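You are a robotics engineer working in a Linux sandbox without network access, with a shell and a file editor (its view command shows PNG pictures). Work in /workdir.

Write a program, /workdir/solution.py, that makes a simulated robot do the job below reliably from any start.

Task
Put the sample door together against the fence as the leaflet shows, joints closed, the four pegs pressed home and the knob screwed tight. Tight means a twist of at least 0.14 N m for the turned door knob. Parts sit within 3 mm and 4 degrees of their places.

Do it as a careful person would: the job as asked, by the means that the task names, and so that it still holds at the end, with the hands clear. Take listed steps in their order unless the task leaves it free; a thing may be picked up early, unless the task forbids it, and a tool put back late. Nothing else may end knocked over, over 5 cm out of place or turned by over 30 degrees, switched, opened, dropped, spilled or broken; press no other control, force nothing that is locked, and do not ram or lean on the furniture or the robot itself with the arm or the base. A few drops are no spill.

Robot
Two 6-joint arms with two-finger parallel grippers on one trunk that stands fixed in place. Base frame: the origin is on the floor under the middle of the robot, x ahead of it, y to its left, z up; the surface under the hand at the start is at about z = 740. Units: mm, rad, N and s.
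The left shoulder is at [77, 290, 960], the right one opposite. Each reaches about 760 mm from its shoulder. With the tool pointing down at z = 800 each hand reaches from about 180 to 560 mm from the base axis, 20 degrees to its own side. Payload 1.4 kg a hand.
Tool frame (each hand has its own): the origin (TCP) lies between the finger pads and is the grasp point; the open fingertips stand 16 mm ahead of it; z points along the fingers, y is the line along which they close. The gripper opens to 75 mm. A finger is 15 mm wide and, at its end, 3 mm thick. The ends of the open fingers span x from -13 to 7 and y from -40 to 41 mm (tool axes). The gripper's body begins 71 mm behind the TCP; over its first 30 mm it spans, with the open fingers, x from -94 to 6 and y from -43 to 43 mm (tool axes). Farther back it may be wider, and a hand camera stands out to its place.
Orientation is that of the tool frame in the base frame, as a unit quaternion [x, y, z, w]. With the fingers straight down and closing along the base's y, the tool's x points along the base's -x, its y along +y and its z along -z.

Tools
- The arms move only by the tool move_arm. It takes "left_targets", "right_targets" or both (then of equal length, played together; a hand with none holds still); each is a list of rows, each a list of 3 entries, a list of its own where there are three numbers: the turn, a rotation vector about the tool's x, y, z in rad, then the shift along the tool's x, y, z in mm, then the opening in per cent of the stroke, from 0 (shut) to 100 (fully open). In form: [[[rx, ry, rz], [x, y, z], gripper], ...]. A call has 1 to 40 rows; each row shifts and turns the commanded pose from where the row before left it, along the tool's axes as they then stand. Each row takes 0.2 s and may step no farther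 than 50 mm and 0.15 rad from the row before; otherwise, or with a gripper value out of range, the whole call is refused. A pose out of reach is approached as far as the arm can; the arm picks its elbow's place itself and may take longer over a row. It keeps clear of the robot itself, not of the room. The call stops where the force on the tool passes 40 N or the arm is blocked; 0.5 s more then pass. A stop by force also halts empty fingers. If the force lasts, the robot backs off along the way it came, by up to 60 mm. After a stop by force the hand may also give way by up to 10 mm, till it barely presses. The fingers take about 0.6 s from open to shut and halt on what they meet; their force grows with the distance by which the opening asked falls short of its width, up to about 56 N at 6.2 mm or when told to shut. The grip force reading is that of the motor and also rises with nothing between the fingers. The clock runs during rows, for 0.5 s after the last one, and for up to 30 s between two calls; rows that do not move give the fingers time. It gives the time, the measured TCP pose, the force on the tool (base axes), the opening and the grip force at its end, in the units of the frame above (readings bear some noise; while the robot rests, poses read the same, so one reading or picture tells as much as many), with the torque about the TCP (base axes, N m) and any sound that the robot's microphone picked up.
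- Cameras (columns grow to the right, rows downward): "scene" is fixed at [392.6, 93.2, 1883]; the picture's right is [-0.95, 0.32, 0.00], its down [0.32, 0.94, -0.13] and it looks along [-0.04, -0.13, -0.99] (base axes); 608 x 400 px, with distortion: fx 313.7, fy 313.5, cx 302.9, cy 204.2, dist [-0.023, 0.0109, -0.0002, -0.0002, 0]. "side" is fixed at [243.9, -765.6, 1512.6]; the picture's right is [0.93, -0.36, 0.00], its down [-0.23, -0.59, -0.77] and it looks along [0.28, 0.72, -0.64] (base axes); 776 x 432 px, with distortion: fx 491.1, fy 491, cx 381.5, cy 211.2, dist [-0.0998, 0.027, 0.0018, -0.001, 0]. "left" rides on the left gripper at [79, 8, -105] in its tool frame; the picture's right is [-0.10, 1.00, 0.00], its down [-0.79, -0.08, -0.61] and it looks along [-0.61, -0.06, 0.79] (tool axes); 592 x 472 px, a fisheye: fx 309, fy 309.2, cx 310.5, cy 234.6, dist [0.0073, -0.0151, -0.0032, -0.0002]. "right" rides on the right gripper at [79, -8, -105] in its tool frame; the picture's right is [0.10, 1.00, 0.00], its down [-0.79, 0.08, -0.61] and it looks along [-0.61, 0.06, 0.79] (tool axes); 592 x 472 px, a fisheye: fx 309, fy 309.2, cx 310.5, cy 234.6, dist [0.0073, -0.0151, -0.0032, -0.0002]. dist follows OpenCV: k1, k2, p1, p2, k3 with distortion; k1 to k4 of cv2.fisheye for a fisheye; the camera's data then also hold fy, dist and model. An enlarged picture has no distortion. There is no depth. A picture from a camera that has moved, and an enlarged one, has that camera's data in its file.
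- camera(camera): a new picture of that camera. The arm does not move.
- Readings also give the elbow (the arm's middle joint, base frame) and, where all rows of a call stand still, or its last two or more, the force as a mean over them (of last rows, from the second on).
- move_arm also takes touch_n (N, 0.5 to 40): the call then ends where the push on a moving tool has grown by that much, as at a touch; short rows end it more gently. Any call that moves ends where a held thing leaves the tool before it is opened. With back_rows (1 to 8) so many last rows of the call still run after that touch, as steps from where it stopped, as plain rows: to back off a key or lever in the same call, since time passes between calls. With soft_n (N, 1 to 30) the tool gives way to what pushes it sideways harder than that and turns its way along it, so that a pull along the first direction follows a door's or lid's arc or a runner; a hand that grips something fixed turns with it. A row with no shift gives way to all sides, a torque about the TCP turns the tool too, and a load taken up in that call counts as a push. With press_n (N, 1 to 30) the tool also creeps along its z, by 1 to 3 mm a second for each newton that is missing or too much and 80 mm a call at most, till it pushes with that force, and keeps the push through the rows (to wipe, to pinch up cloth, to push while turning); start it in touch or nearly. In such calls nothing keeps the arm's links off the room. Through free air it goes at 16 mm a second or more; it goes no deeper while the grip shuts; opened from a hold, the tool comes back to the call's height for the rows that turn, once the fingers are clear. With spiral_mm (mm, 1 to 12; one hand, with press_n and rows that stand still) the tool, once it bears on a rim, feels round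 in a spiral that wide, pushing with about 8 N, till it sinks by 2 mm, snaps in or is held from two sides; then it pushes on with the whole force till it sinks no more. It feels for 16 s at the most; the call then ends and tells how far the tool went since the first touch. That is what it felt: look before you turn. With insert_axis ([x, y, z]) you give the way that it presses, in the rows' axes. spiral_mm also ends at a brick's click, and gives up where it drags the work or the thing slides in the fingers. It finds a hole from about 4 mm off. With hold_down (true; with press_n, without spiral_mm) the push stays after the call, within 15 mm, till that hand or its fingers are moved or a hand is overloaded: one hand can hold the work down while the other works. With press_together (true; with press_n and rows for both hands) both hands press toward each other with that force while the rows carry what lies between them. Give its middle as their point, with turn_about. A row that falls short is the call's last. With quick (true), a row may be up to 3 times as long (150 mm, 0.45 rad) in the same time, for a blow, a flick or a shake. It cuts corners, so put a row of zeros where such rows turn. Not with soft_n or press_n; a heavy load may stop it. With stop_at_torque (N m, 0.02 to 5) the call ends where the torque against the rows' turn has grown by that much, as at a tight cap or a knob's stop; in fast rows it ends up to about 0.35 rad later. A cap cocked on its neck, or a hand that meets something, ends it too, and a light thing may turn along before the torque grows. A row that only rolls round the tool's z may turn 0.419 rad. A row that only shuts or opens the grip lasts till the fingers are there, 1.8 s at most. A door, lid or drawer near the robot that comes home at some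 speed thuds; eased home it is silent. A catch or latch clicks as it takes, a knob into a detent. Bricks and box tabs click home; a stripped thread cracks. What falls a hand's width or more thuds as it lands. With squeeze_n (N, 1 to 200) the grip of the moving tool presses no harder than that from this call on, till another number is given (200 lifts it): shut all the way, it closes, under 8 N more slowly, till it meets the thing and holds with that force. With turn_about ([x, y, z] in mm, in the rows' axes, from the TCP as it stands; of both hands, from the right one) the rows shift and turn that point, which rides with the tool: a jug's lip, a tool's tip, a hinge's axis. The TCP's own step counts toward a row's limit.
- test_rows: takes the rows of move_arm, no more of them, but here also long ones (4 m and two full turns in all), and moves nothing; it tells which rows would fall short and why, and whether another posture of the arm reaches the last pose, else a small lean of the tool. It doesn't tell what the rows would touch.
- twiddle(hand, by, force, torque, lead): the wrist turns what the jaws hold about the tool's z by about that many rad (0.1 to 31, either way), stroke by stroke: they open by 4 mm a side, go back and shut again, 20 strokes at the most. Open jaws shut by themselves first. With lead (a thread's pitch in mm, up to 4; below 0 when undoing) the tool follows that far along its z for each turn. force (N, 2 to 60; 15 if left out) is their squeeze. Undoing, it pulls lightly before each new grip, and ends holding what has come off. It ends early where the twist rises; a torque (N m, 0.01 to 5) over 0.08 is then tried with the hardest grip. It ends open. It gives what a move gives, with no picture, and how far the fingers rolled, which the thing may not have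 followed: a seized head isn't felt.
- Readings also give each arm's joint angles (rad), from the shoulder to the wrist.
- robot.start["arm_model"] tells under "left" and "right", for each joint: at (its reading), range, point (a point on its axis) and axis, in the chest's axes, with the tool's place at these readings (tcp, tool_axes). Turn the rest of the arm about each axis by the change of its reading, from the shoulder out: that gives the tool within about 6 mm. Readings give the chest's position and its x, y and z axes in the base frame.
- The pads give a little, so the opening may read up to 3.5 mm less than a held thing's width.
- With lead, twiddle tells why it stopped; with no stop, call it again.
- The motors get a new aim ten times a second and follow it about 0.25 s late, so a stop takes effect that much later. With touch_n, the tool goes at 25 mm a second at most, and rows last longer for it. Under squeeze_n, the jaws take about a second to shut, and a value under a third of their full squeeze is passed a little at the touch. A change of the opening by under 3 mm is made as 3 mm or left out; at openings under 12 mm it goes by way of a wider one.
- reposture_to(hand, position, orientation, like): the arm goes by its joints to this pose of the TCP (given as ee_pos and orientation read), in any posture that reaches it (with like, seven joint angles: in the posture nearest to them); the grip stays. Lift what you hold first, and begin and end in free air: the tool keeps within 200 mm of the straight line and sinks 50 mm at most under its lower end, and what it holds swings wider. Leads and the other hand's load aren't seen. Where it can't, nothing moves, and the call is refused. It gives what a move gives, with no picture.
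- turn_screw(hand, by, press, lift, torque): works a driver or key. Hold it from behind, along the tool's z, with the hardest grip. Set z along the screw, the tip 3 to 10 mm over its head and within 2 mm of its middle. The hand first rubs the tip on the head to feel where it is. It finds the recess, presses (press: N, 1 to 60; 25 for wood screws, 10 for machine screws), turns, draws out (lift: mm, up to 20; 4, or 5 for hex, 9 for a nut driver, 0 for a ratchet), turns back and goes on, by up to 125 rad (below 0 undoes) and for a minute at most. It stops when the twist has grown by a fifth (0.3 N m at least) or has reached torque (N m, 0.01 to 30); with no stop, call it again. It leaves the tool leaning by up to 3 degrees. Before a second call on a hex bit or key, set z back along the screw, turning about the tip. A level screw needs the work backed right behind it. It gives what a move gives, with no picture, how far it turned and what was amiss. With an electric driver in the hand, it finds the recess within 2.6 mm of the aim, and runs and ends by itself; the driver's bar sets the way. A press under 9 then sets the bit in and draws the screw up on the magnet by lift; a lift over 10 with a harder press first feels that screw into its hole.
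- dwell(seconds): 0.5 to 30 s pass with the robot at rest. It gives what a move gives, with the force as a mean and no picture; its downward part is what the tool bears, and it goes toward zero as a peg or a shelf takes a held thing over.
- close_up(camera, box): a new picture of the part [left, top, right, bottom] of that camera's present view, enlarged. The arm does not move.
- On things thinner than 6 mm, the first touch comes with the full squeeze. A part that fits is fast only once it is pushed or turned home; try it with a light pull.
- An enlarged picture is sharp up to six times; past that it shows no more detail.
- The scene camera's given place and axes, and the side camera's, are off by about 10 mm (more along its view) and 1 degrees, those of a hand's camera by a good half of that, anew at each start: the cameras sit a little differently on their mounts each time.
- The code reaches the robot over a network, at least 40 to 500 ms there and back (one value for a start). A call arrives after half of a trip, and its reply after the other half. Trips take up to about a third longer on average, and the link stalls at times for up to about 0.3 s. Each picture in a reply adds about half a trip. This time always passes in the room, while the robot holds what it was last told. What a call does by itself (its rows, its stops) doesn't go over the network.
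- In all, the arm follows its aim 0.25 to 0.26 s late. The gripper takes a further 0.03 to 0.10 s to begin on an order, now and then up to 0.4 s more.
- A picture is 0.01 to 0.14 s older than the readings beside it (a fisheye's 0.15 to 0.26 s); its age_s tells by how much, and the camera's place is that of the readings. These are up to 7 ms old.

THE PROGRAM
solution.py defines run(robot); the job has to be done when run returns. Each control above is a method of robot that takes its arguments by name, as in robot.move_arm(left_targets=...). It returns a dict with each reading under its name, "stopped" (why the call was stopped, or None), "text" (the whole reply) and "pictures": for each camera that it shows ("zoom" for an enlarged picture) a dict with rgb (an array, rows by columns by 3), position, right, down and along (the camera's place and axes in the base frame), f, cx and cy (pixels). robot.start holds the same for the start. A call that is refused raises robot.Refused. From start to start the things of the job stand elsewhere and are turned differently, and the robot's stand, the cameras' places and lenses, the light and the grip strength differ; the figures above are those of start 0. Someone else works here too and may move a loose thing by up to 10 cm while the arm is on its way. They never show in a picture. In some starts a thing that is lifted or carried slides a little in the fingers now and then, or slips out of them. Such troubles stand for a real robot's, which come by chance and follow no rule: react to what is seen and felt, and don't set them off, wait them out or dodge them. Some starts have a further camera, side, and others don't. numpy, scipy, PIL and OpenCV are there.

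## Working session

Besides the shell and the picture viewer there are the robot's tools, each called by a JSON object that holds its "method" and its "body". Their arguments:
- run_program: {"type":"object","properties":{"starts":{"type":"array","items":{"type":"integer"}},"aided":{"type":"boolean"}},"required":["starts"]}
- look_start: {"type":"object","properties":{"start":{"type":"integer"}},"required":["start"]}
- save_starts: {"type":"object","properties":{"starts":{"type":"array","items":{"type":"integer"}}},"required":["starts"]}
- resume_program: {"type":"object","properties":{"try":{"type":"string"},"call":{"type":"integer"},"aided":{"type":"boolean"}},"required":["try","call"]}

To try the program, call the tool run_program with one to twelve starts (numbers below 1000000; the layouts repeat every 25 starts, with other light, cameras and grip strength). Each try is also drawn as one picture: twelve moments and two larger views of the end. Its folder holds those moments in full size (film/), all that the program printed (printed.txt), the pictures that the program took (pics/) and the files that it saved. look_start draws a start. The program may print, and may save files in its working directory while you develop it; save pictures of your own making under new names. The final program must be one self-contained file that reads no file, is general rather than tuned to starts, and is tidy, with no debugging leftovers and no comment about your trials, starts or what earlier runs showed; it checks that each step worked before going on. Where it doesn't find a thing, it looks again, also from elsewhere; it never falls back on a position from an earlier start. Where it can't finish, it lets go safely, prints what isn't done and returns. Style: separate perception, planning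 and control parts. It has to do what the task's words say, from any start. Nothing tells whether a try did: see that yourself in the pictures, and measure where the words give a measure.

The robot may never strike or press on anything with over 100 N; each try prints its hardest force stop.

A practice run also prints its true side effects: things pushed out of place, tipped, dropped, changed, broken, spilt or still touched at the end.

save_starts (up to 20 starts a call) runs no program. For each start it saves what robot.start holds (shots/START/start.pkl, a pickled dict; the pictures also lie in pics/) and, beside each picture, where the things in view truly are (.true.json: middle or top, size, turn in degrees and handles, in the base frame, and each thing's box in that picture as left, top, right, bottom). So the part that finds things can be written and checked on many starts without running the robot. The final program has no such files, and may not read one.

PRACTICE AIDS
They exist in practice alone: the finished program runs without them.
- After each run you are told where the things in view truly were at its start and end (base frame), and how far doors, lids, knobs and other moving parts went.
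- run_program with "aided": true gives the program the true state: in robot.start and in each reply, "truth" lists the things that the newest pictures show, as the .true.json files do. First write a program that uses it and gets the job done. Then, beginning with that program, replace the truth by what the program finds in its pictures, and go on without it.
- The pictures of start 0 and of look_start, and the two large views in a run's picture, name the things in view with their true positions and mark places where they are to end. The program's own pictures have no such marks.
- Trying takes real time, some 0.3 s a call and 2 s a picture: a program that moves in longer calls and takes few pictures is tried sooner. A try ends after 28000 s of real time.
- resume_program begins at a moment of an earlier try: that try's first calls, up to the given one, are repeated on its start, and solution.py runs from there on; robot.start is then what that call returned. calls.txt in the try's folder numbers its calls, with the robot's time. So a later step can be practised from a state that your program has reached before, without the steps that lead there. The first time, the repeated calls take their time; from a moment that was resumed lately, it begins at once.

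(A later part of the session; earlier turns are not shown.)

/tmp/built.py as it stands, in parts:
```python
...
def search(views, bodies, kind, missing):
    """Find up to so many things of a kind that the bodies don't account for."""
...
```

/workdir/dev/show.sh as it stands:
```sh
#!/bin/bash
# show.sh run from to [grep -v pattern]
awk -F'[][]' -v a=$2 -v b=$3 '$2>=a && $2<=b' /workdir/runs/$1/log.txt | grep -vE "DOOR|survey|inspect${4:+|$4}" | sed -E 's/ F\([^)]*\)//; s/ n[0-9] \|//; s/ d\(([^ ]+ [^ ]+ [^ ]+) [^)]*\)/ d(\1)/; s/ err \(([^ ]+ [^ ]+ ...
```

```bash
cd /workdir; grep -E "^\[(28[7-9]|29[0-4])\]" runs/037_start106/raw.txt | cut -c1-330; ls runs/037_start106/ | head -30; ls runs/037_start106/film; grep -E "^(28[6-9]|29[0-3]) " runs/037_start106/calls.txt | cut -c1-200; grep "^\[268\] DOOR" runs/037_start106/log.txt; grep -n survey runs/037_start106/log.txt | cut -c1-700
```

```text
[288] l 3 q (4.2 68.6 40.7 75.2 79.2 -88.1) want (-0.02 -1.00 -2.57 3.59 -0.00 0.01) miss (-0.24 0.13 0.99 -0.43 -0.01 0.05) lag (-0.03 -2.03 -1.97 1.35 -0.44 0.66) bias (0.07 -0.12 -0.17 0.16 0.23 -0.02) M (0.02 -0.03 -0.04) F (0.6 -0.7 -2.4) el (325 281 1056) touch
[289] l 4 q (4.1 69.4 32.6 82.9 79.1 -87.9) want (-0.03 -0.53 -7.47 8.04 -0.01 0.01) miss (0.00 1.30 -0.61 -0.30 -0.05 0.23) lag (-0.27 0.42 -0.58 1.34 -0.40 0.48) bias (0.06 -0.24 -0.23 0.30 0.22 -0.07) M (0.03 -0.04 -0.03) F (1.1 -0.1 0.1) el (326 281 1053) 
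[290] l 18 q (46.9 47.9 71.2 59.9 82.1 -45.6) want (42.82 -21.23 38.05 -24.67 2.82 42.75) miss (-0.10 -0.25 0.56 1.63 0.15 -0.46) lag (0.49 1.65 -1.63 -0.54 0.73 1.12) bias (0.10 -0.16 -0.26 0.09 0.18 0.04) M (-0.03 0.06 -0.02) F (-2.6 3.5 0.0) el (208 142 1137) 
[292] l 1 q (46.7 47.8 71.3 59.8 82.0 -45.6) want (0.00 0.00 0.00 0.00 0.00 0.00) miss (-0.15 -0.07 0.08 -0.06 -0.10 -0.01) lag (0.25 -0.09 -0.34 0.16 0.28 0.05) bias (0.10 -0.16 -0.26 0.09 0.18 0.04) M (0.00 0.01 0.01) F (1.4 -1.3 -0.4) el (208 143 1137) touch
[294] l 3 q (46.7 52.2 71.0 59.9 82.2 -45.6) want (0.00 6.76 0.00 0.00 0.00 0.00) miss (0.02 -2.38 -0.33 0.04 0.22 -0.00) lag (0.08 3.81 0.10 0.07 -0.04 0.04) bias (0.10 -0.17 -0.24 0.10 0.18 0.04) M (-0.15 -0.17 -0.04) F (-2.7 1.9 7.1) el (217 134 1122) touch
calls.txt
cp_128.pkl
cp_138.pkl
cp_162.pkl
cp_182.pkl
cp_203.pkl
cp_219.pkl
cp_241.pkl
cp_251.pkl
cp_268.pkl
cp_34.pkl
cp_61.pkl
cp_74.pkl
film
film.png
log.txt
pics
printed.txt
raw.txt
solution.py
v001.jpg
v002.jpg
v003.jpg
v004.jpg
v005.jpg
v006.jpg
v007.jpg
v008.jpg
v009.jpg
v010.jpg
00_0s.png
01_58s.png
02_98s.png
03_128s.png
04_191s.png
05_272s.png
06_384s.png
07_528s.png
08_690s.png
09_707s.png
10_720s.png
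11_729s.png
286 596.3 s move_arm
287 596.6 s camera
288 599.0 s move_arm
289 600.9 s move_arm
290 605.6 s move_arm
291 605.8 s camera
292 609.2 s move_arm
293 609.4 s camera
[268] DOOR groov(113.6 0.2 -0.0 -0.0 0.0)T(-0.6 -0.2 0.0 0.0 0.0) rail(21.3 -111.4 0.0 0.5 0.0)T(-0.3 -0.6 -0.0 1.0 0.0) rail(21.1 113.0 -0.0 179.0 0.0)T(-0.1 -1.0 0.0 179.0 0.0) board(76.6 0.2 -0.0 -0.0 0.0)T(-1.1 0.8 0.0 0.0 0.0) board(40.6 0.3 -0.0 -0.0 0.0)T(-1.1 -0.3 0.0 0.0 0.0) board(4.6 0.3 -0.1 -0.0 0.0)T(-1.1 -1.3 0.1 0.0 0.0)
3:[6] survey grooved(112.0 0.0 0.0 0.0 0.0) peg(5.0 -375.0 2.0 0.0 0.0) peg(43.0 -375.0 2.0 0.0 0.0) peg(81.0 -375.0 2.0 0.0 0.0) peg(119.0 -375.0 2.0 0.0 0.0) tongued(-118.5 -295.0 0.0 0.1 0.0) rail(39.6 -204.9 0.0 0.1 0.0) rail(40.4 -280.1 0.0 0.1 0.0) board(-107.2 207.5 -0.0 -5.9 0.0) board(-38.1 305.7 0.0 0.1 0.0) board(36.0 305.6 0.0 0.1 0.0) board(110.2 305.5 0.0 0.0 0.0) knob(-37.1 -334.9 -0.0 0.0 0.0)
315:[302] survey peg(4.8 -375.2 2.0 0.0 0.0) peg(43.1 -375.2 2.0 -0.0 0.0) peg(81.1 -375.1 2.0 0.0 0.0) peg(119.1 -375.0 2.0 0.0 0.0) tongued(-118.6 -294.9 0.0 0.1 0.0) knob(-38.0 -334.5 0.0 -0.0 0.0) board(76.6 0.6 -0.0 -0.0 0.0) board(40.6 0.6 -0.0 -0.0 0.0) board(4.6 0.6 -0.1 -0.0 0.0) board(-114.6 19.1 20.0 -0.0 0.0) grooved(25.2 -23.2 0.0 43.6 0.0) rail(32.6 -161.2 15.2 -134.9 1.1) rail(37.3 -168.4 -0.0 45.5 0.0)
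342:[332] survey peg(4.8 -375.2 2.0 0.0 0.0) peg(43.1 -375.2 2.0 -0.0 0.0) peg(81.1 -375.1 2.0 0.0 0.0) peg(119.1 -375.0 2.0 0.0 0.0) tongued(-118.6 -294.9 0.0 0.1 0.0) knob(-38.0 -334.5 0.0 -0.0 0.0) board(76.6 0.6 -0.0 -0.0 0.0) board(40.6 0.6 -0.0 -0.0 0.0) board(4.6 0.6 -0.1 -0.0 0.0) grooved(24.5 -23.3 0.0 43.9 0.0) board(-40.4 181.4 0.0 90.5 0.0) rail(-118.0 -8.2 -0.0 -134.9 0.0) rail(37.2 -168.2 -0.0 45.6 0.0)
344:[336] survey peg(4.8 -375.2 2.0 0.0 0.0) peg(43.1 -375.2 2.0 -0.0 0.0) peg(81.1 -375.1 2.0 0.0 0.0) peg(119.1 -375.0 2.0 0.0 0.0) tongued(-118.6 -294.9 0.0 0.1 0.0) knob(-38.0 -334.5 0.0 -0.0 0.0) board(76.6 0.6 -0.0 -0.0 0.0) board(40.6 0.6 -0.0 -0.0 0.0) board(4.6 0.6 -0.1 -0.0 0.0) grooved(24.5 -23.3 0.0 43.9 0.0) board(-40.4 181.4 0.0 90.5 0.0) rail(-118.0 -8.2 -0.0 -134.9 0.0) rail(37.2 -168.2 -0.0 45.6 0.0)
346:[340] survey peg(4.8 -375.2 2.0 0.0 0.0) peg(43.1 -375.2 2.0 -0.0 0.0) peg(81.1 -375.1 2.0 0.0 0.0) peg(119.1 -375.0 2.0 0.0 0.0) tongued(-118.6 -294.9 0.0 0.1 0.0) knob(-38.0 -334.5 0.0 -0.0 0.0) board(76.6 0.6 -0.0 -0.0 0.0) board(40.6 0.6 -0.0 -0.0 0.0) board(4.6 0.6 -0.1 -0.0 0.0) grooved(24.5 -23.3 0.0 43.9 0.0) board(-40.4 181.4 0.0 90.5 0.0) rail(-118.0 -8.2 -0.0 -134.9 0.0) rail(37.2 -168.2 -0.0 45.6 0.0)
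348:[344] survey peg(4.8 -375.2 2.0 0.0 0.0) peg(43.1 -375.2 2.0 -0.0 0.0) peg(81.1 -375.1 2.0 0.0 0.0) peg(119.1 -375.0 2.0 0.0 0.0) tongued(-118.6 -294.9 0.0 0.1 0.0) knob(-38.0 -334.5 0.0 -0.0 0.0) board(76.6 0.6 -0.0 -0.0 0.0) board(40.6 0.6 -0.0 -0.0 0.0) board(4.6 0.6 -0.1 -0.0 0.0) grooved(24.5 -23.3 0.0 43.9 0.0) board(-40.4 181.4 0.0 90.5 0.0) rail(-118.0 -8.2 -0.0 -134.9 0.0) rail(37.2 -168.2 -0.0 45.6 0.0)
350:[348] survey peg(4.8 -375.2 2.0 0.0 0.0) peg(43.1 -375.2 2.0 -0.0 0.0) peg(81.1 -375.1 2.0 0.0 0.0) peg(119.1 -375.0 2.0 0.0 0.0) tongued(-118.6 -294.9 0.0 0.1 0.0) knob(-38.0 -334.5 0.0 -0.0 0.0) board(76.6 0.6 -0.0 -0.0 0.0) board(40.6 0.6 -0.0 -0.0 0.0) board(4.6 0.6 -0.1 -0.0 0.0) grooved(24.5 -23.3 0.0 43.9 0.0) board(-40.4 181.4 0.0 90.5 0.0) rail(-118.0 -8.2 -0.0 -134.9 0.0) rail(37.2 -168.2 -0.0 45.6 0.0)
352:[352] survey peg(4.8 -375.2 2.0 0.0 0.0) peg(43.1 -375.2 2.0 -0.0 0.0) peg(81.1 -375.1 2.0 0.0 0.0) peg(119.1 -375.0 2.0 0.0 0.0) tongued(-118.6 -294.9 0.0 0.1 0.0) knob(-38.0 -334.5 0.0 -0.0 0.0) board(76.6 0.6 -0.0 -0.0 0.0) board(40.6 0.6 -0.0 -0.0 0.0) board(4.6 0.6 -0.1 -0.0 0.0) grooved(24.5 -23.3 0.0 43.9 0.0) board(-40.4 181.4 0.0 90.5 0.0) rail(-118.0 -8.2 -0.0 -134.9 0.0) rail(37.2 -168.2 -0.0 45.6 0.0)
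354:[356] survey peg(4.8 -375.2 2.0 0.0 0.0) peg(43.1 -375.2 2.0 -0.0 0.0) peg(81.1 -375.1 2.0 0.0 0.0) peg(119.1 -375.0 2.0 0.0 0.0) tongued(-118.6 -294.9 0.0 0.1 0.0) knob(-38.0 -334.5 0.0 -0.0 0.0) board(76.6 0.6 -0.0 -0.0 0.0) board(40.6 0.6 -0.0 -0.0 0.0) board(4.6 0.6 -0.1 -0.0 0.0) grooved(24.5 -23.3 0.0 43.9 0.0) board(-40.4 181.4 0.0 90.5 0.0) rail(-118.0 -8.2 -0.0 -134.9 0.0) rail(37.2 -168.2 -0.0 45.6 0.0)
356:[360] survey peg(4.8 -375.2 2.0 0.0 0.0) peg(43.1 -375.2 2.0 -0.0 0.0) peg(81.1 -375.1 2.0 0.0 0.0) peg(119.1 -375.0 2.0 0.0 0.0) tongued(-118.6 -294.9 0.0 0.1 0.0) knob(-38.0 -334.5 0.0 -0.0 0.0) board(76.6 0.6 -0.0 -0.0 0.0) board(40.6 0.6 -0.0 -0.0 0.0) board(4.6 0.6 -0.1 -0.0 0.0) grooved(24.5 -23.3 0.0 43.9 0.0) board(-40.4 181.4 0.0 90.5 0.0) rail(-118.0 -8.2 -0.0 -134.9 0.0) rail(37.2 -168.2 -0.0 45.6 0.0)
358:[364] survey peg(4.8 -375.2 2.0 0.0 0.0) peg(43.1 -375.2 2.0 -0.0 0.0) peg(81.1 -375.1 2.0 0.0 0.0) peg(119.1 -375.0 2.0 0.0 0.0) tongued(-118.6 -294.9 0.0 0.1 0.0) knob(-38.0 -334.5 0.0 -0.0 0.0) board(76.6 0.6 -0.0 -0.0 0.0) board(40.6 0.6 -0.0 -0.0 0.0) board(4.6 0.6 -0.1 -0.0 0.0) grooved(24.5 -23.3 0.0 43.9 0.0) board(-40.4 181.4 0.0 90.5 0.0) rail(-118.0 -8.2 -0.0 -134.9 0.0) rail(37.2 -168.2 -0.0 45.6 0.0)
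```

```bash
cd /workdir; ls runs/037_start106/pics | sed -n '1,400p' | grep -E "^(28|29|30)" | head -30; python3 dev/mont.py 2>&1 | head -5; cat dev/mont.py
```

```text
281_left.json
281_left.png
290_left.json
290_left.png
292_left.json
292_left.png
308_left.json
308_left.png
Traceback (most recent call last):
  File "/workdir/dev/mont.py", line 2, in <module>
    out=sys.argv[1]; cols=int(sys.argv[2]); ims=[cv2.imread(f) for f in sys.argv[3:]]
        ~~~~~~~~^^^
IndexError: list index out of range
import sys,cv2,numpy as np
out=sys.argv[1]; cols=int(sys.argv[2]); ims=[cv2.imread(f) for f in sys.argv[3:]]
H=max(i.shape[0] for i in ims);W=max(i.shape[1] for i in ims)
rows=-(-len(ims)//cols); M=np.zeros((rows*H,cols*W,3),np.uint8)
for k,i in enumerate(ims):
    y,x=k//cols*H,k%cols*W; M[y:y+i.shape[0],x:x+i.shape[1]]=i
    cv2.putText(M,sys.argv[3+k].split('/')[-1][:-4],(x+3,y+14),0,0.5,(0,255,255),1)
cv2.imwrite(out,M)
```

View /workdir/runs/037_start106/film.png

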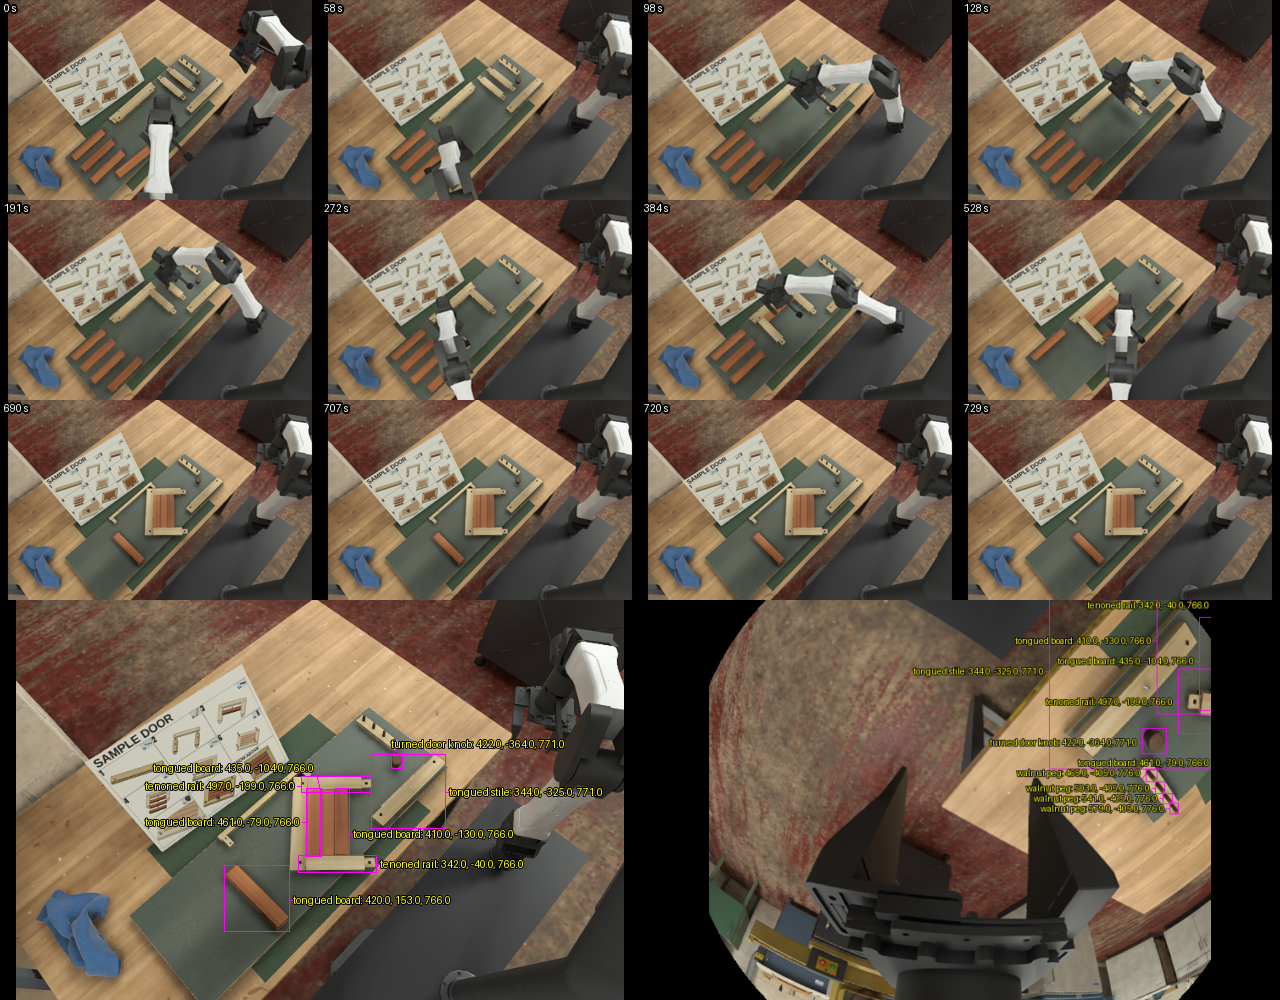

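```bash
cd /workdir; cat > dev/jumps.py <<'E'
import re,sys,glob,numpy as np
for d in sorted(sum((glob.glob(f'/workdir/runs/{p}_start*') for p in sys.argv[1:]),[])):
    known=None; out=[]
    for l in open(d+'/log.txt'):
        n=l.split(']')[0][1:]
        if '] survey' in l and known is None:
            known=[(k,np.array([float(x) for x in s.split()])) for k,s in re.findall(r'(\w+)\(([^)]*)\)',l)]
        m=re.search(r'\] inspect (\w+)(?: stile)? \(([^)]*)\)',l)
        if m and known:
            p=np.array([float(x) for x in m[2].split()]); k=m[1][:7]
            if abs(p[1])>150 or k in('knob',):
                c=[q for kk,q in known if kk==k]
                if c:
                    q=min(c,key=lambda q:np.linalg.norm(q[:2]-p[:2]))
                    if np.linalg.norm(q[:2]-p[:2])>15: out.append(f'[{n}]{k}{p[[0,1,3]].round()}<-{q[[0,1,3]].round()}')
        if 'TROUBLE' in l and ("isn't where" in l or 'gone' in l or "doesn't show" in l) and '] pick' not in l: out.append(f'[{n}]'+l.split('TROUBLE')[1].strip()[:30])
    print(d[-12:],' '.join(out[:7]))
E
python3 dev/jumps.py 031 033 034 035 036 037; ls runs | tail -40 | tr '\n' ' '
```

```text
s/031_start0 [493]peg[ -62. -154.   26.]<-[   5. -375.    0.]
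/031_start11 [517]peg[ -62. -152.   18.]<-[   5. -375.    0.] [550]peg[ -62. -152.   18.]<-[   5. -375.    0.] [573]peg[ -62. -152.   18.]<-[   5. -375.    0.]
/031_start12 [157]board[-97. 271. -45.]<-[-114.  306.   -0.] [159]board[-98. 268. -43.]<-[-114.  306.   -0.] [184]board[-119.  180.  180.]<-[-114.  306.   -0.] [313]board[ 79. 306.  -1.]<-[109. 305.  -0.] [325]board[ 65. 306.  -2.]<-[ 35. 306.  -0.] [460]tongued[-115. -272.    0.]<-[-156. -353. -168.]
/031_start15 [148]board[-119.  270. -179.]<-[-179.  216.   -1.] [283]board[ 78. 304.  -0.]<-[110. 306.  -0.] [294]board[ 53. 305.  -0.]<-[ 36. 306.   0.] [499]peg[ -42. -152.   22.]<-[   5. -375.    0.]
s/031_start3 [258]board[ 82. 305.  -0.]<-[109. 306.  -0.] [268]board[ 57. 305.  -1.]<-[ 35. 306.   0.]
s/031_start8 [175]board[-99. 297.   0.]<-[-38. 306.   0.] [323]board[ 82. 305.   0.]<-[110. 305.   0.]
/033_start11 
/034_start11 
/035_start11 
/036_start11 
037_start101 [142]board[-107.  300.   -2.]<-[-37. 305.   0.] [286]board[  8. 401.  36.]<-[ 36. 305.   0.] [475]peg[ -39. -152.   25.]<-[   5. -375.    0.]
037_start102 [247]board[ 80. 307.  -0.]<-[110. 305.  -0.] [259]board[ 56. 308.  -0.]<-[ 35. 306.  -0.] [485]the peg isn't where it was [504]the peg isn't where it was [513]the peg isn't where it was [522]the peg isn't where it was [531]the peg isn't where it was
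037_start103 [260]board[ 80. 305.  -1.]<-[110. 306.  -0.] [270]board[ 62. 304.  -1.]<-[ 35. 306.   0.] [512]peg[  17. -185.   18.]<-[   5. -375.    0.] [554]peg[  16. -183.   17.]<-[   5. -375.    0.] [620]peg[  22. -179.   17.]<-[   5. -375.    0.] [666]peg[  18. -181.   17.]<-[   5. -375.    0.] [711]peg[  17. -181.   18.]<-[   5. -375.    0.]
037_start104 [245]board[ 81. 305.  -0.]<-[109. 306.  -0.] [255]board[ 55. 306.  -1.]<-[ 35. 306.  -0.] [283]board[-23. 268. 180.]<-[-39. 306.  -0.] [431]the peg isn't where it was [440]the peg isn't where it was [449]the peg isn't where it was [458]the peg isn't where it was
037_start105 [267]board[-121.  154.    0.]<-[-39. 306.  -0.]
037_start106 [140]board[-122.  271.    0.]<-[-107.  208.   -6.] [281]board[ 93. 307.   0.]<-[110. 306.   0.] [291]the kit doesn't show as expect [293]the kit doesn't show as expect [297]the kit doesn't show as expect
037_start108 [209]board[-122.  273.   -0.]<-[-38. 306.  -0.] [341]board[ 80. 306.   0.]<-[110. 306.  -0.] [532]peg[  17. -179.    4.]<-[   5. -375.    0.] [572]peg[  16. -180.    4.]<-[   5. -375.    0.] [613]peg[  17. -179.    4.]<-[   5. -375.    0.] [653]peg[  15. -182.    4.]<-[   5. -375.    0.] [697]peg[  16. -180.    4.]<-[   5. -375.    0.]
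037_start112 [284]board[ 78. 305.  -1.]<-[110. 305.  -0.] [294]board[ 52. 304.  -2.]<-[ 36. 305.  -0.] [536]peg[  -2. -180.   23.]<-[   5. -375.    0.] [579]peg[  -1. -180.   24.]<-[   5. -375.    0.] [618]peg[  -5. -181.   24.]<-[   5. -375.    0.] [662]peg[  -4. -180.   23.]<-[   5. -375.    0.] [703]peg[  -2. -181.   24.]<-[   5. -375.    0.]
037_start113 [279]board[-120.  240.  180.]<-[-39. 305.  -0.]
037_start115 [83]rail[  55. -286.   -0.]<-[  39. -280.   -0.] [85]rail[  55. -285.   -0.]<-[  39. -280.   -0.] [257]board[-119.  271.   -0.]<-[-180.  215.   -1.] [397]board[ 69. 304.  -1.]<-[ 35. 305.  -0.] [419]board[ -3. 270. 180.]<-[-40. 305.  -0.] [728]knob[-10. -18. -31.]<-[ -50. -385.    0.] [730]knob[-11. -19. 135.]<-[ -50. -385.    0.]
037_start119 [281]board[ 82. 306.   0.]<-[110. 306.  -0.] [290]board[ 67. 308.   1.]<-[ 36. 306.   0.] [386]tongued[-121. -269.    0.]<-[-146. -385.  -13.] [636]peg[ 15. 183. -18.]<-[   5. -375.    0.] [675]peg[ 16. 180. -18.]<-[   5. -375.    0.] [718]peg[ 18. 180. -18.]<-[   5. -375.    0.] [761]peg[ 20. 180. -18.]<-[   5. -375.    0.]
037_start123 [276]board[-121.  209.  180.]<-[-38. 306.  -0.] [410]the peg isn't where it was [419]the peg isn't where it was
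021_start14 021_start3 021_start9 022_start14 022_start3 022_start9 023_start3 024_start14 025_start11 025_start3 025_start9 026_start11 027_start9 028_start9 029_start9 030_start9 031_start0 031_start11 031_start12 031_start15 031_start3 031_start8 032_start9 033_start11 034_start11 035_start11 036_start11 037_start101 037_start102 037_start103 037_start104 037_start105 037_start106 037_start108 037_start112 037_start113 037_start115 037_start119 037_start123 038_start123 
```

```bash
cd /workdir; R=runs/037_start106; python3 dev/mont.py /tmp/m.jpg 2 $R/v070.jpg $R/v071.jpg $R/v073.jpg $R/pics/290_left.png; python3 -c "
import cv2; a=cv2.imread('/tmp/m.jpg'); cv2.imwrite('/tmp/m.jpg',cv2.resize(a,None,fx=.6,fy=.6,interpolation=cv2.INTER_AREA))"
```

```text
(no output)
```

View /tmp/m.jpg

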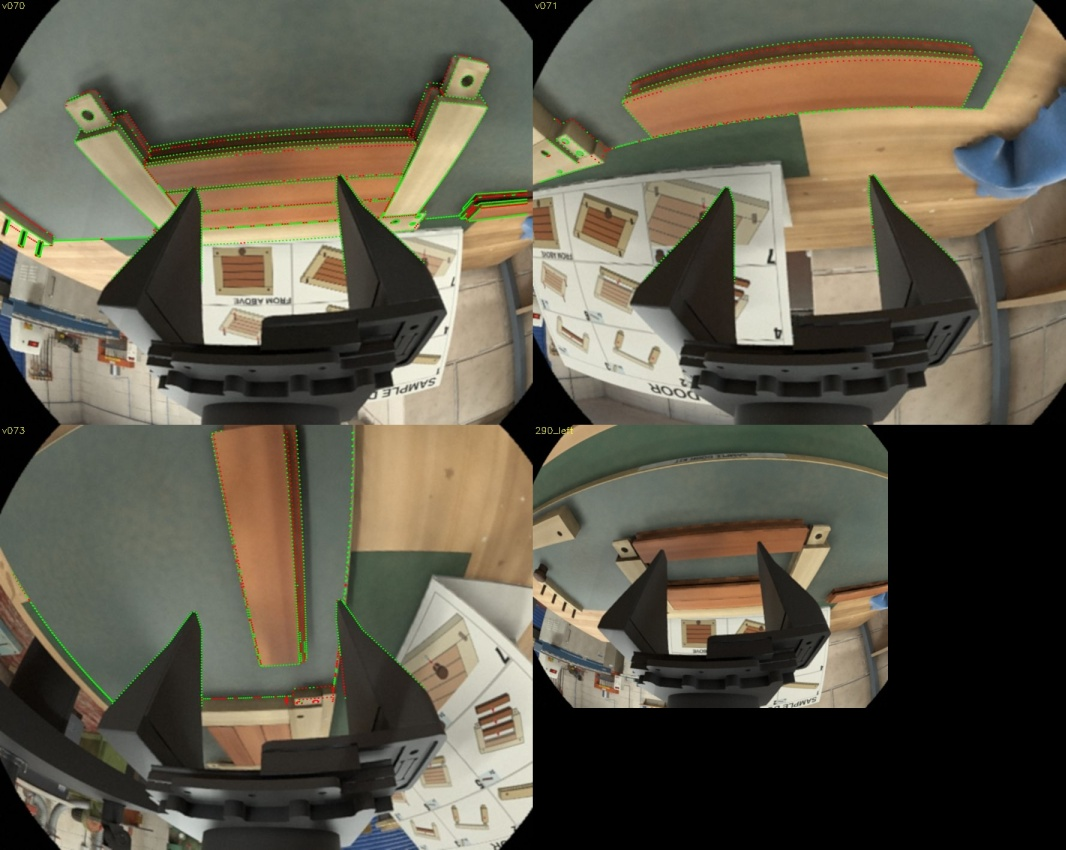

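```bash
cd /workdir
grep -n "out of reach" runs/037_start123/log.txt | head -3 | cut -c1-600; grep -n -B8 -m1 "out of reach" runs/037_start123/log.txt | cut -c1-200 | grep -v DOOR;  grep -n "BLOW" runs/038_start123/log.txt | cut -c1-200
```

```text
442:[427] move_arm [('right hand out of reach, approached as far as the arm can', "row 22 (row 22: the arm would meet the robot's body; short by 3.0 mm and 0.017 rad)")]
443:[427] swing TROUBLE the right arm stopped short: out of reach
448:[435] move_arm [('right hand out of reach, approached as far as the arm can', "row 21 (row 21: the arm would meet the robot's body; short by 5.0 mm and 0.017 rad)")]
434-[417] fetch peg right grip (-5.9 10.3 37.8 -60.0 35.0) open 24 final True
435-[418] swing r (-245.8 -449.7 67.8 -94.8 35.0) err (0.2 0.3 -1.2 -0.4 -0.1 0.4)
436-[419] look #104 r (-246.4 -449.8 68.8 -95.2 34.6) sh 0.57/184 d(-0.4 0.2 -0.2 0.0 0.1 0.0) n1 | peg (-246.4 -461.0 -17.0 0.1 0.0) 0.44/114 T(289.4 86.0 18.5 90.0 0.0)
437-[419] inspect TROUBLE the peg isn't where it was
438-[422] swing r (-272.0 -552.8 233.7 -62.1 2.1) err (-0.7 0.6 0.2 0.5 -0.3 -0.5)
439-[426] survey grooved(113.0 -0.2 -0.0 -0.2 0.0) peg(43.0 -375.1 2.0 -0.0 0.0) peg(81.1 -375.2 2.0 -0.0 0.0) peg(119.1 -375.2 2.0 0.0 0.0) knob(-34.1 -410.5 0.0 -0.0 0.0) rail(21.7 -111.0 -0.0 -0.2 
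440-[426] fetch peg right grip (-5.9 10.3 37.8 -60.0 35.0) open 24 final True
441-[426] fetch peg right grip (-5.9 10.3 37.8 -60.0 35.0) open 24 final True
442:[427] move_arm [('right hand out of reach, approached as far as the arm can', "row 22 (row 22: the arm would meet the robot's body; short by 3.0 mm and 0.017 rad)")]
47:[413] BLOW 21 lead 125 mm 18.5 deg dt 1.5 F [-1.1, -0.5, 14.2] load (105.0 -110.4 -3.0 28.3 0.5) 
49:[414] BLOW 25 lead 148 mm 22.1 deg dt 1.5 F [-2.4, -0.6, 13.4] load (105.2 -110.3 -3.2 28.3 0.5) 
51:[415] BLOW 29 lead 171 mm 25.7 deg dt 1.4 F [-2.7, -1.5, 12.7] load (104.7 -110.6 -4.0 28.3 0.6) SNAP
```

```bash
cd /workdir; for s in 101 119 108 112 115 105; do echo "== $s"; grep -n "TROUBLE\|STOP: [^N]" runs/037_start$s/log.txt | cut -c1-130 | awk -F'[][]' '!seen[$2]++' | head -6; done
```

```text
== 101
291:[275] line TROUBLE the left arm can't reach [ 94. 350.  22.]
== 119
12:[12] swing TROUBLE the right arm can't reach [  38. -308.   67.]
356:[352] settle TROUBLE the right hand is held back by [-1. -1. -5.] mm
606:[616] settle TROUBLE the left hand is held back by [ -6.   4. -15.] mm
636:[656] settle TROUBLE the left hand is held back by [ -5.   2. -15.] mm
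665:[695] settle TROUBLE the left hand is held back by [ -7.   2. -15.] mm
698:[738] settle TROUBLE the left hand is held back by [ -6.   1. -15.] mm
== 108
112:[114] move_arm {} STOP: stopped in row 6 (right hand): the held thing left the tool; the commanded pose is now the measured on
150:[162] move_arm {} STOP: stopped in row 7 (left hand): the held thing left the tool; the commanded pose is now the measured one
495:[504] settle TROUBLE the right hand is held back by [ -8.  -2. -16.] mm
535:[552] settle TROUBLE the right hand is held back by [ -9.  -1. -16.] mm
565:[592] settle TROUBLE the right hand is held back by [ -7.  -1. -16.] mm
596:[633] settle TROUBLE the right hand is held back by [ -8.  -2. -15.] mm
== 112
355:[345] move_arm {} STOP: stopped in row 2 (left hand): the held thing left the tool; the commanded pose is now the measured one
493:[513] settle TROUBLE the right hand is held back by [ -5.  -3. -14.] mm
527:[557] settle TROUBLE the right hand is held back by [ -7.  -2. -13.] mm
559:[599] settle TROUBLE the right hand is held back by [ -8.  -2. -14.] mm
589:[640] settle TROUBLE the right hand is held back by [ -4.  -1. -14.] mm
621:[682] settle TROUBLE the right hand is held back by [ -4.  -2. -14.] mm
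== 115
739:[719] move_arm {} STOP: stopped in row 5 (right hand): the held thing left the tool; the commanded pose is now the measured on
== 105
193:[185] move_arm {} STOP: stopped in row 4 (right hand): the arm was blocked (hand on something outside); the commanded pose is 
338:[328] move_arm {} STOP: stopped in row 2 (right hand): the held thing left the tool; the commanded pose is now the measured on
374:[365] move_arm {} STOP: stopped in row 2 (right hand): the held thing left the tool; the commanded pose is now the measured on
```

```bash
cd /workdir; echo 119; W=190 dev/show.sh 037_start119 7 20; echo; W=190 dev/show.sh 037_start119 340 362; echo 105; W=190 dev/show.sh 037_start105 178 190; grep -E "^\[18[3-6]\]" runs/037_start105/raw.txt | cut -c1-300
```

```text
119
[7] swing r (-44.7 -90 147.2 0 17.2) e(1 -0.9 12.6)
[8] look #1 r (-45 -85.4 153.5 3.3 13.4) sh 0.76/2876 d(0.7 3.7 18.9) n1
[9] swing r (-91.2 -133 117 68.8 11.5) e(-1.2 1.5 -0.1)
[10] look #2 r (-89.8 -134.6 119.8 68.4 11.4) sh 0.90/787 d(0.1 -0.2 2.8) n1
[11] swing r (-24.7 -250 107.2 0 17.2) e(1.6 1.3 1.4)
[12] look #3 r (-31.8 -251.6 107.5 0.6 17.1) sh 0.89/1617 d(-5.4 -0.3 1.7) n1
[12] swing TROUBLE the right arm can't reach [  38. -308.   67.]
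[15] swing r (-330.5 -459 228 -57.1 0.8) e(-1.3 -1 1.4)
[19] fetch rail right grip (1.5 0 19.9 180 10) open 54 final False
[19] fetch rail right grip (1.5 0 19.9 180 10) open 54 final False
[20] swing r (36.3 -308.2 67.9 -2.1 10) e(0.4 -1.8 -1.5)

[340] look #85 r (-146.8 -383.3 67.8 -102.9 0.8) sh 0.74/591 d(0.4 1.3 0.6) tongued (-147 -385.1 0.8 -12.4 2.2) 0.62/281 T(0 0.7 -1.2 -13 0)
[342] line (-144 -385.6 42.8 -102.4 0.8) e(-0.5 -0.4 0)
[343] look #86 r (-144.1 -384.8 42.4 -102.7 0.8) sh 0.74/477 d(-0.6 0.4 -0.4) tongued (-146.7 -388.6 -4.9 -12.3 1.8) 0.60/240 T(0.7 4.1 4.4 -13 0)
[344] line (-144.5 -389 14.1 -102.3 0.8) e(-0.4 -2.1 -4.9)
[352] settle TROUBLE the right hand is held back by [-1. -1. -5.] mm
[352] pick TROUBLE the right hand is held back by [-1. -1. -5.] mm
[355] line (-144.7 -386.8 67.2 -101.6 2.3) e(-1.9 0.9 1.9)
[356] swing r (-328 -465.4 231.9 -57.1 0.5) e(-1.6 0.3 0.8)
[360] fetch tongued stile right grip (2.3 0.4 22 -90 1.9) open 59 final False
[361] swing r (-142.5 -388.2 67.2 -102.9 1.9) e(2.7 2.2 0.5)
[362] look #87 r (-144.9 -390.2 66.9 -102.9 1.6) sh 0.76/571 d(0.3 0.2 0.2) tongued (-146.4 -385.8 1.3 -12.4 2.5) 0.62/277 T(0.6 1.2 -1.9 -12 0)
105
[178] settle 3x left (-0.4 -0.7 -1.5 -0.1 0.4 -0.2)
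[179] line (-89 2.6 21.7 0.8 25) e(5.1 -0.6 0.6)
[180] line (-69 2.2 21.7 0.7 25) e(4.1 -0.1 0.5)
[181] line (-49 1.8 21.7 0.5 25) e(5.1 -0.8 2)
[182] line (-29 1.4 21.7 0.3 25) e(6.5 -1.2 1)
[183] line (-9 1 21.7 0.1 25) e(4.8 -1.9 -0.1)
[184] line (7 0.7 21.7 0 25) e(4.9 0 0)
[185] move_arm {} STOP: stopped in row 4 (right hand): the arm was blocked (hand on something outside)
[185] line TROUBLE the right arm stopped short: stopped in row 4 (right hand): the arm was blocked (hand on something outside)
[188] line (5.2 1.5 68.2 -0.1 25.2) e(0.4 0.2 -0.7)
[189] swing r (-276.6 -363.3 234 -59.2 1.7) e(-0.1 1.9 1.3)
[183] r 6 q (25.2 35.2 107.9 13.1 98.3 23.6) want (-1.79 3.11 -5.53 1.26 -0.08 -1.11) miss (0.34 -0.14 -0.01 0.96 -0.52 -0.21) lag (-0.30 1.75 -0.89 -0.15 -0.14 -0.39) bias (0.33 0.08 -0.06 -0.20 0.09 0.06) M (0.10 -0.02 -0.03) F (-4.3 -0.8 2.6) el (216 -227 1176) touch
[184] r 5 q (24.1 37.4 103.9 14.7 98.4 22.8) want (-1.34 2.53 -4.29 0.80 0.19 -0.60) miss (0.23 -0.29 0.30 0.81 -0.13 -0.21) lag (-0.19 1.93 -1.20 -0.00 0.97 -0.39) bias (0.33 0.06 -0.06 -0.20 0.09 0.06) M (0.05 -0.01 0.00) F (-2.0 -0.1 1.0) el (225 -226 1170) touch
[185] r 1 q (24.2 37.2 104.2 13.7 98.9 23.4) want (0.01 -0.34 0.84 -1.28 0.24 0.43) miss (0.04 0.13 -0.52 0.23 0.28 0.14) lag (0.33 0.06 -0.06 -0.20 0.10 0.06) bias (0.33 0.06 -0.06 -0.20 0.10 0.06) M (0.05 -0.10 0.04) F (-1.1 1.1 2.3) el (224 -226 1170) touch
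[186] r 1 q (24.2 37.2 104.2 13.7 98.9 23.4) want (0.00 0.00 0.00 0.00 0.00 0.00) miss (0.01 0.00 0.02 0.02 -0.01 0.00) lag (0.32 0.06 -0.08 -0.21 0.10 0.06) bias (0.33 0.06 -0.06 -0.20 0.10 0.06) M (0.02 -0.07 -0.02) F (-1.8 -0.2 -0.2) el (224 -226 1170) touch
```

```bash
cd /workdir; echo 108; W=170 dev/show.sh 037_start108 108 128 "fetch"; W=170 dev/show.sh 037_start108 155 172 fetch; cat runs/037_start108/printed.txt | head -5;  cat runs/037_start112/printed.txt | head -3
```

```text
108
[108] line (37.2 -204.9 42.2 -0.1 20) e(0.8 -0.7 0)
[109] look #32 r (36.2 -203.9 41.9 -0.1 19.8) sh 0.85/1219 d(-0.1 0.3 -0.4) rail (40.1 -204.8 0 -0.1 0) 0.86/212 T(-0.1 -0.2 0 0 0)
[110] line (37.1 -204.8 20.2 -0.1 20) e(-1.1 -0.7 0.3)
[112] look #33 r (39 -204 20.1 0 20.1) sh 0.83/871 d(0.5 0 0.2) rail (40.1 -203.9 0.2 -0.1 0.2) 0.85/190 T(0 -0.1 -0.2 0 0)
[112] pick rail opening 37.5 force 55.0
[113] line (39 -204 40.1 0 20.1) e(0.4 0.3 2.5) load (39.5 -204.2 17.6 -0.1 0.3)
[114] move_arm {} STOP: stopped in row 6 (right hand): the held thing left the tool
[114] line TROUBLE the right arm stopped short: stopped in row 6 (right hand): the held thing left the tool
[117] swing r (-345.2 -442.8 234.4 -58.3 7.7) e(0.1 0.8 -1.2)
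[122] swing r (36.6 -204.3 68.3 -0.1 20) e(-1.9 2.1 -0.9)
[123] look #34 r (38.2 -205.9 69.2 -0.5 20) sh 0.88/1370 d(-0.4 0.5 0) rail (38.5 -204 0 -0.2 0) 0.83/193 T(0.5 0 0 0 0)
[125] line (35.6 -204 42.3 -0.2 20) e(-0.2 -0.8 0.3)
[126] look #35 r (35.4 -203.2 41.9 -0.1 20.2) sh 0.85/1238 d(-0.3 -0.1 -0.1) rail (38.7 -204 0 -0.2 0) 0.84/212 T(0.3 0 0 0 0)
[127] line (35.8 -204 20.3 -0.2 20) e(-0.4 0.3 -1.9)
[128] settle 1x left (-0.2 0.1 -0.3 0.1 0 0.1)
[158] settle 8x left (2.8 -1.3 -1.4 -0.4 0.3 0.2)
[160] look #43 l (-77.1 34.4 21.7 -89.6 20) sh 0.76/426 d(-0.1 0.3 -1) rail (-76.2 31.3 -0.7 90.7 2.4) 0.53/195 T(-0.5 -2.1 1.7 91 2)
[160] pick rail opening 37.5 force 54.9
[161] line (-77.1 34.4 41.7 -89.6 20) e(0.1 -1 6.6) load (-76.2 32.2 12.7 90.5 2.6)
[162] move_arm {} STOP: stopped in row 7 (left hand): the held thing left the tool
[162] line TROUBLE the left arm stopped short: stopped in row 7 (left hand): the held thing left the tool
[165] swing l (-314.6 573.2 228.2 63.7 3.7) e(0.3 -4.6 -6.5)
[170] swing l (-76.8 34.4 68.3 -89.4 20) e(-6.3 2.4 -5)
[171] look #44 l (-70.4 32.8 73.1 -88.6 20.3) sh 0.81/1060 d(0 0.9 -0.1) rail (-77.3 33.8 0 90.4 0) 0.81/183 T(0.3 -2.8 0 91 0)
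While clearing the board out of the way: there is no free place for the board.
While laying the left rail: the right arm stopped short: stopped in row 6 (right hand): the held thing left the tool; the commanded pose is now the measured one.
While laying the left rail: the left arm stopped short: stopped in row 7 (left hand): the held thing left the tool; the commanded pose is now the measured one.
While pressing peg 1 home: the peg hasn't snapped in.
While pressing peg 1 home: the right hand is held back by [ -8.  -2. -16.] mm.
While laying the tongued stile: there is no free place for the tongued stile.
While pressing peg 1 home: the peg hasn't snapped in.
While pressing peg 1 home: the right hand is held back by [ -5.  -3. -14.] mm.
```

```bash
cd /workdir; W=150 dev/show.sh 037_start108 7 50 "settle|line"; grep -m1 survey runs/037_start108/log.txt | sed 's/peg([^)]*) //g' | cut -c1-500; echo; grep -n "=====" runs/037_start112/log.txt | grep -i tongued | head -3
```

```text
[7] swing r (-44.7 -90 147.2 0 17.2) e(0.8 -0.4 11.1)
[8] look #1 r (-42.3 -74.5 132.7 1.3 20.1) sh 0.75/2843 d(3.3 15.1 -3.5) n1
[9] swing r (-91.2 -133 117 68.8 11.5) e(-0.7 -0.6 -0.9)
[10] look #2 r (-88.5 -131.7 118.7 68.4 12) sh 0.81/1182 d(2 0.7 0.8) n1
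[11] swing r (-24.7 -250 107.2 0 17.2) e(0.2 -0.4 1)
[12] look #3 r (-30.3 -246.3 104.5 1.4 17) sh 0.80/1964 d(-5.4 3.3 -1.8) n1
[13] swing r (-161.9 14.6 66.9 109.6 24.8) e(-0.6 -1.6 -0.4)
[14] look #4 r (-165.8 16.4 66.3 109.2 24.4) sh 0.65/1582 d(-4.6 0.2 -1.1) board (-157.3 14.8 -2.9 17.8 18.6) 0.80/259 T(-0.1 -0.6 -0.4 17 18)
[17] look #5 r (-163.5 16.5 37.9 109.3 24.8) sh 0.67/1461 d(0 0.8 1) board (-157.3 14.8 -2.7 17.8 19.1) 0.93/226 T(0 -0.6 -0.6 17 18)
[20] look #6 r (-161.9 15 16.1 109 24.9) sh 0.67/879 d(0.7 0.6 0.8) board (-156.4 14.5 -2.6 17.8 20.4) 0.92/185 T(0.3 -0.2 -0.7 17 19)
[20] pick board opening 40.7 force 55.2
[23] look #7 r (-164.7 12.1 82.8 109.9 23.8) sh 0.62/1542 d(0.9 0.7 0.4) board (-159.7 11.4 64.1 18.4 18.3) 0.93/179 T(-0.7 -1.3 -1.4 18 17)
[25] look #8 r (-165.1 11.5 82.6 109.9 23.6) sh 0.63/1530 d(-0.6 -0.6 -0.5) board (-160.4 10.7 64.2 18.4 17.5) 0.96/179 T(-0.1 -0.6 -1.5 18 17)
[26] dip 66.5 -> (-179.9 -16.4 -1.2 19.7 14.5)
[29] look #9 r (-181.8 -11.1 68.5 111.8 18.7) sh 0.43/1660 d(0.6 0.9 0.3) board (-179.9 -16.5 -1.4 19.7 0) 0.04/557 T(-8.5 -0.4 -7.6 18 14) LOW board(
[30] swing r (-344.6 -445.2 237.6 -58.3 8) e(0.4 -6.5 4.1)
[34] fetch board left grip (2.5 1.5 19.9 -90 10) open 57 final False
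[35] swing l (-44.7 90 147.2 0 17.2) e(5.3 0.6 12.5)
[36] look #10 l (-40.3 112.5 124.3 2.4 10.7) sh 0.66/3134 d(9.7 23.1 -10.4) n1
[37] swing l (-91.2 133 117 -68.8 11.5) e(0.5 -1.7 2)
[38] look #11 l (-90.6 141.5 114.5 -68.3 10.5) sh 0.64/1265 d(1 6.9 -0.5) n1 LOW board(-189 -17)0.30/381
[39] swing l (-24.7 250 107.2 0 17.2) e(1.9 -2.5 0.2)
[40] look #12 l (-23.6 249.3 107.9 -0.9 16.8) sh 0.72/2597 d(3 -3.2 0.9) n1
[41] swing l (-186.7 -15.1 67.9 -71 10) e(-1.4 -1.3 -2.3)
[42] look #13 l (-186.1 -11.9 69.8 -70.6 10.2) sh 0.57/861 d(-0.8 1.9 -0.5) board (-187.9 -17.7 -3.8 18.5 0) 0.43/454 T(-0.4 0.9 -5.2 18 14)
[45] look #14 l (-185.3 -13.9 39.1 -71.6 9.8) sh 0.47/728 d(-0.3 0.7 -0.6) board (-188 -17.7 -3.9 18.5 0) 0.37/458 T(-0.4 0.9 -5.1 18 14) LOW board(-1
[48] look #15 l (-186.2 -16.5 16.8 -71.5 10) sh 0.58/210 d(0.4 0 0.3) board (-188.3 -17.9 -3.6 18.6 0.1) 0.36/368 T(-0.1 1.1 -5.4 18 14)
[48] pick board opening 41 force 55.1
[6] survey grooved(112.0 0.0 0.0 0.0 0.0) tongued(-118.8 -295.8 0.0 0.2 0.0) rail(40.1 -205.3 0.0 0.1 0.0) rail(40.3 -280.5 0.0 0.1 0.0) board(-156.1 14.3 -0.9 18.2 24.8) board(-38.4 305.8 0.0 -0.1 0.0) board(35.6 305.9 0.0 -0.1 0.0) board(109.7 305.7 0.0 -0.2 0.0) knob(-37.1 -384.1 -0.0 -0.0 0.0)

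342:[330] ===== squaring the rails for the tongued stile t=678 real=1042
350:[339] ===== squaring the rails for the tongued stile t=693 real=1056
359:[348] ===== squaring the rails for the tongued stile t=709 real=1072
```

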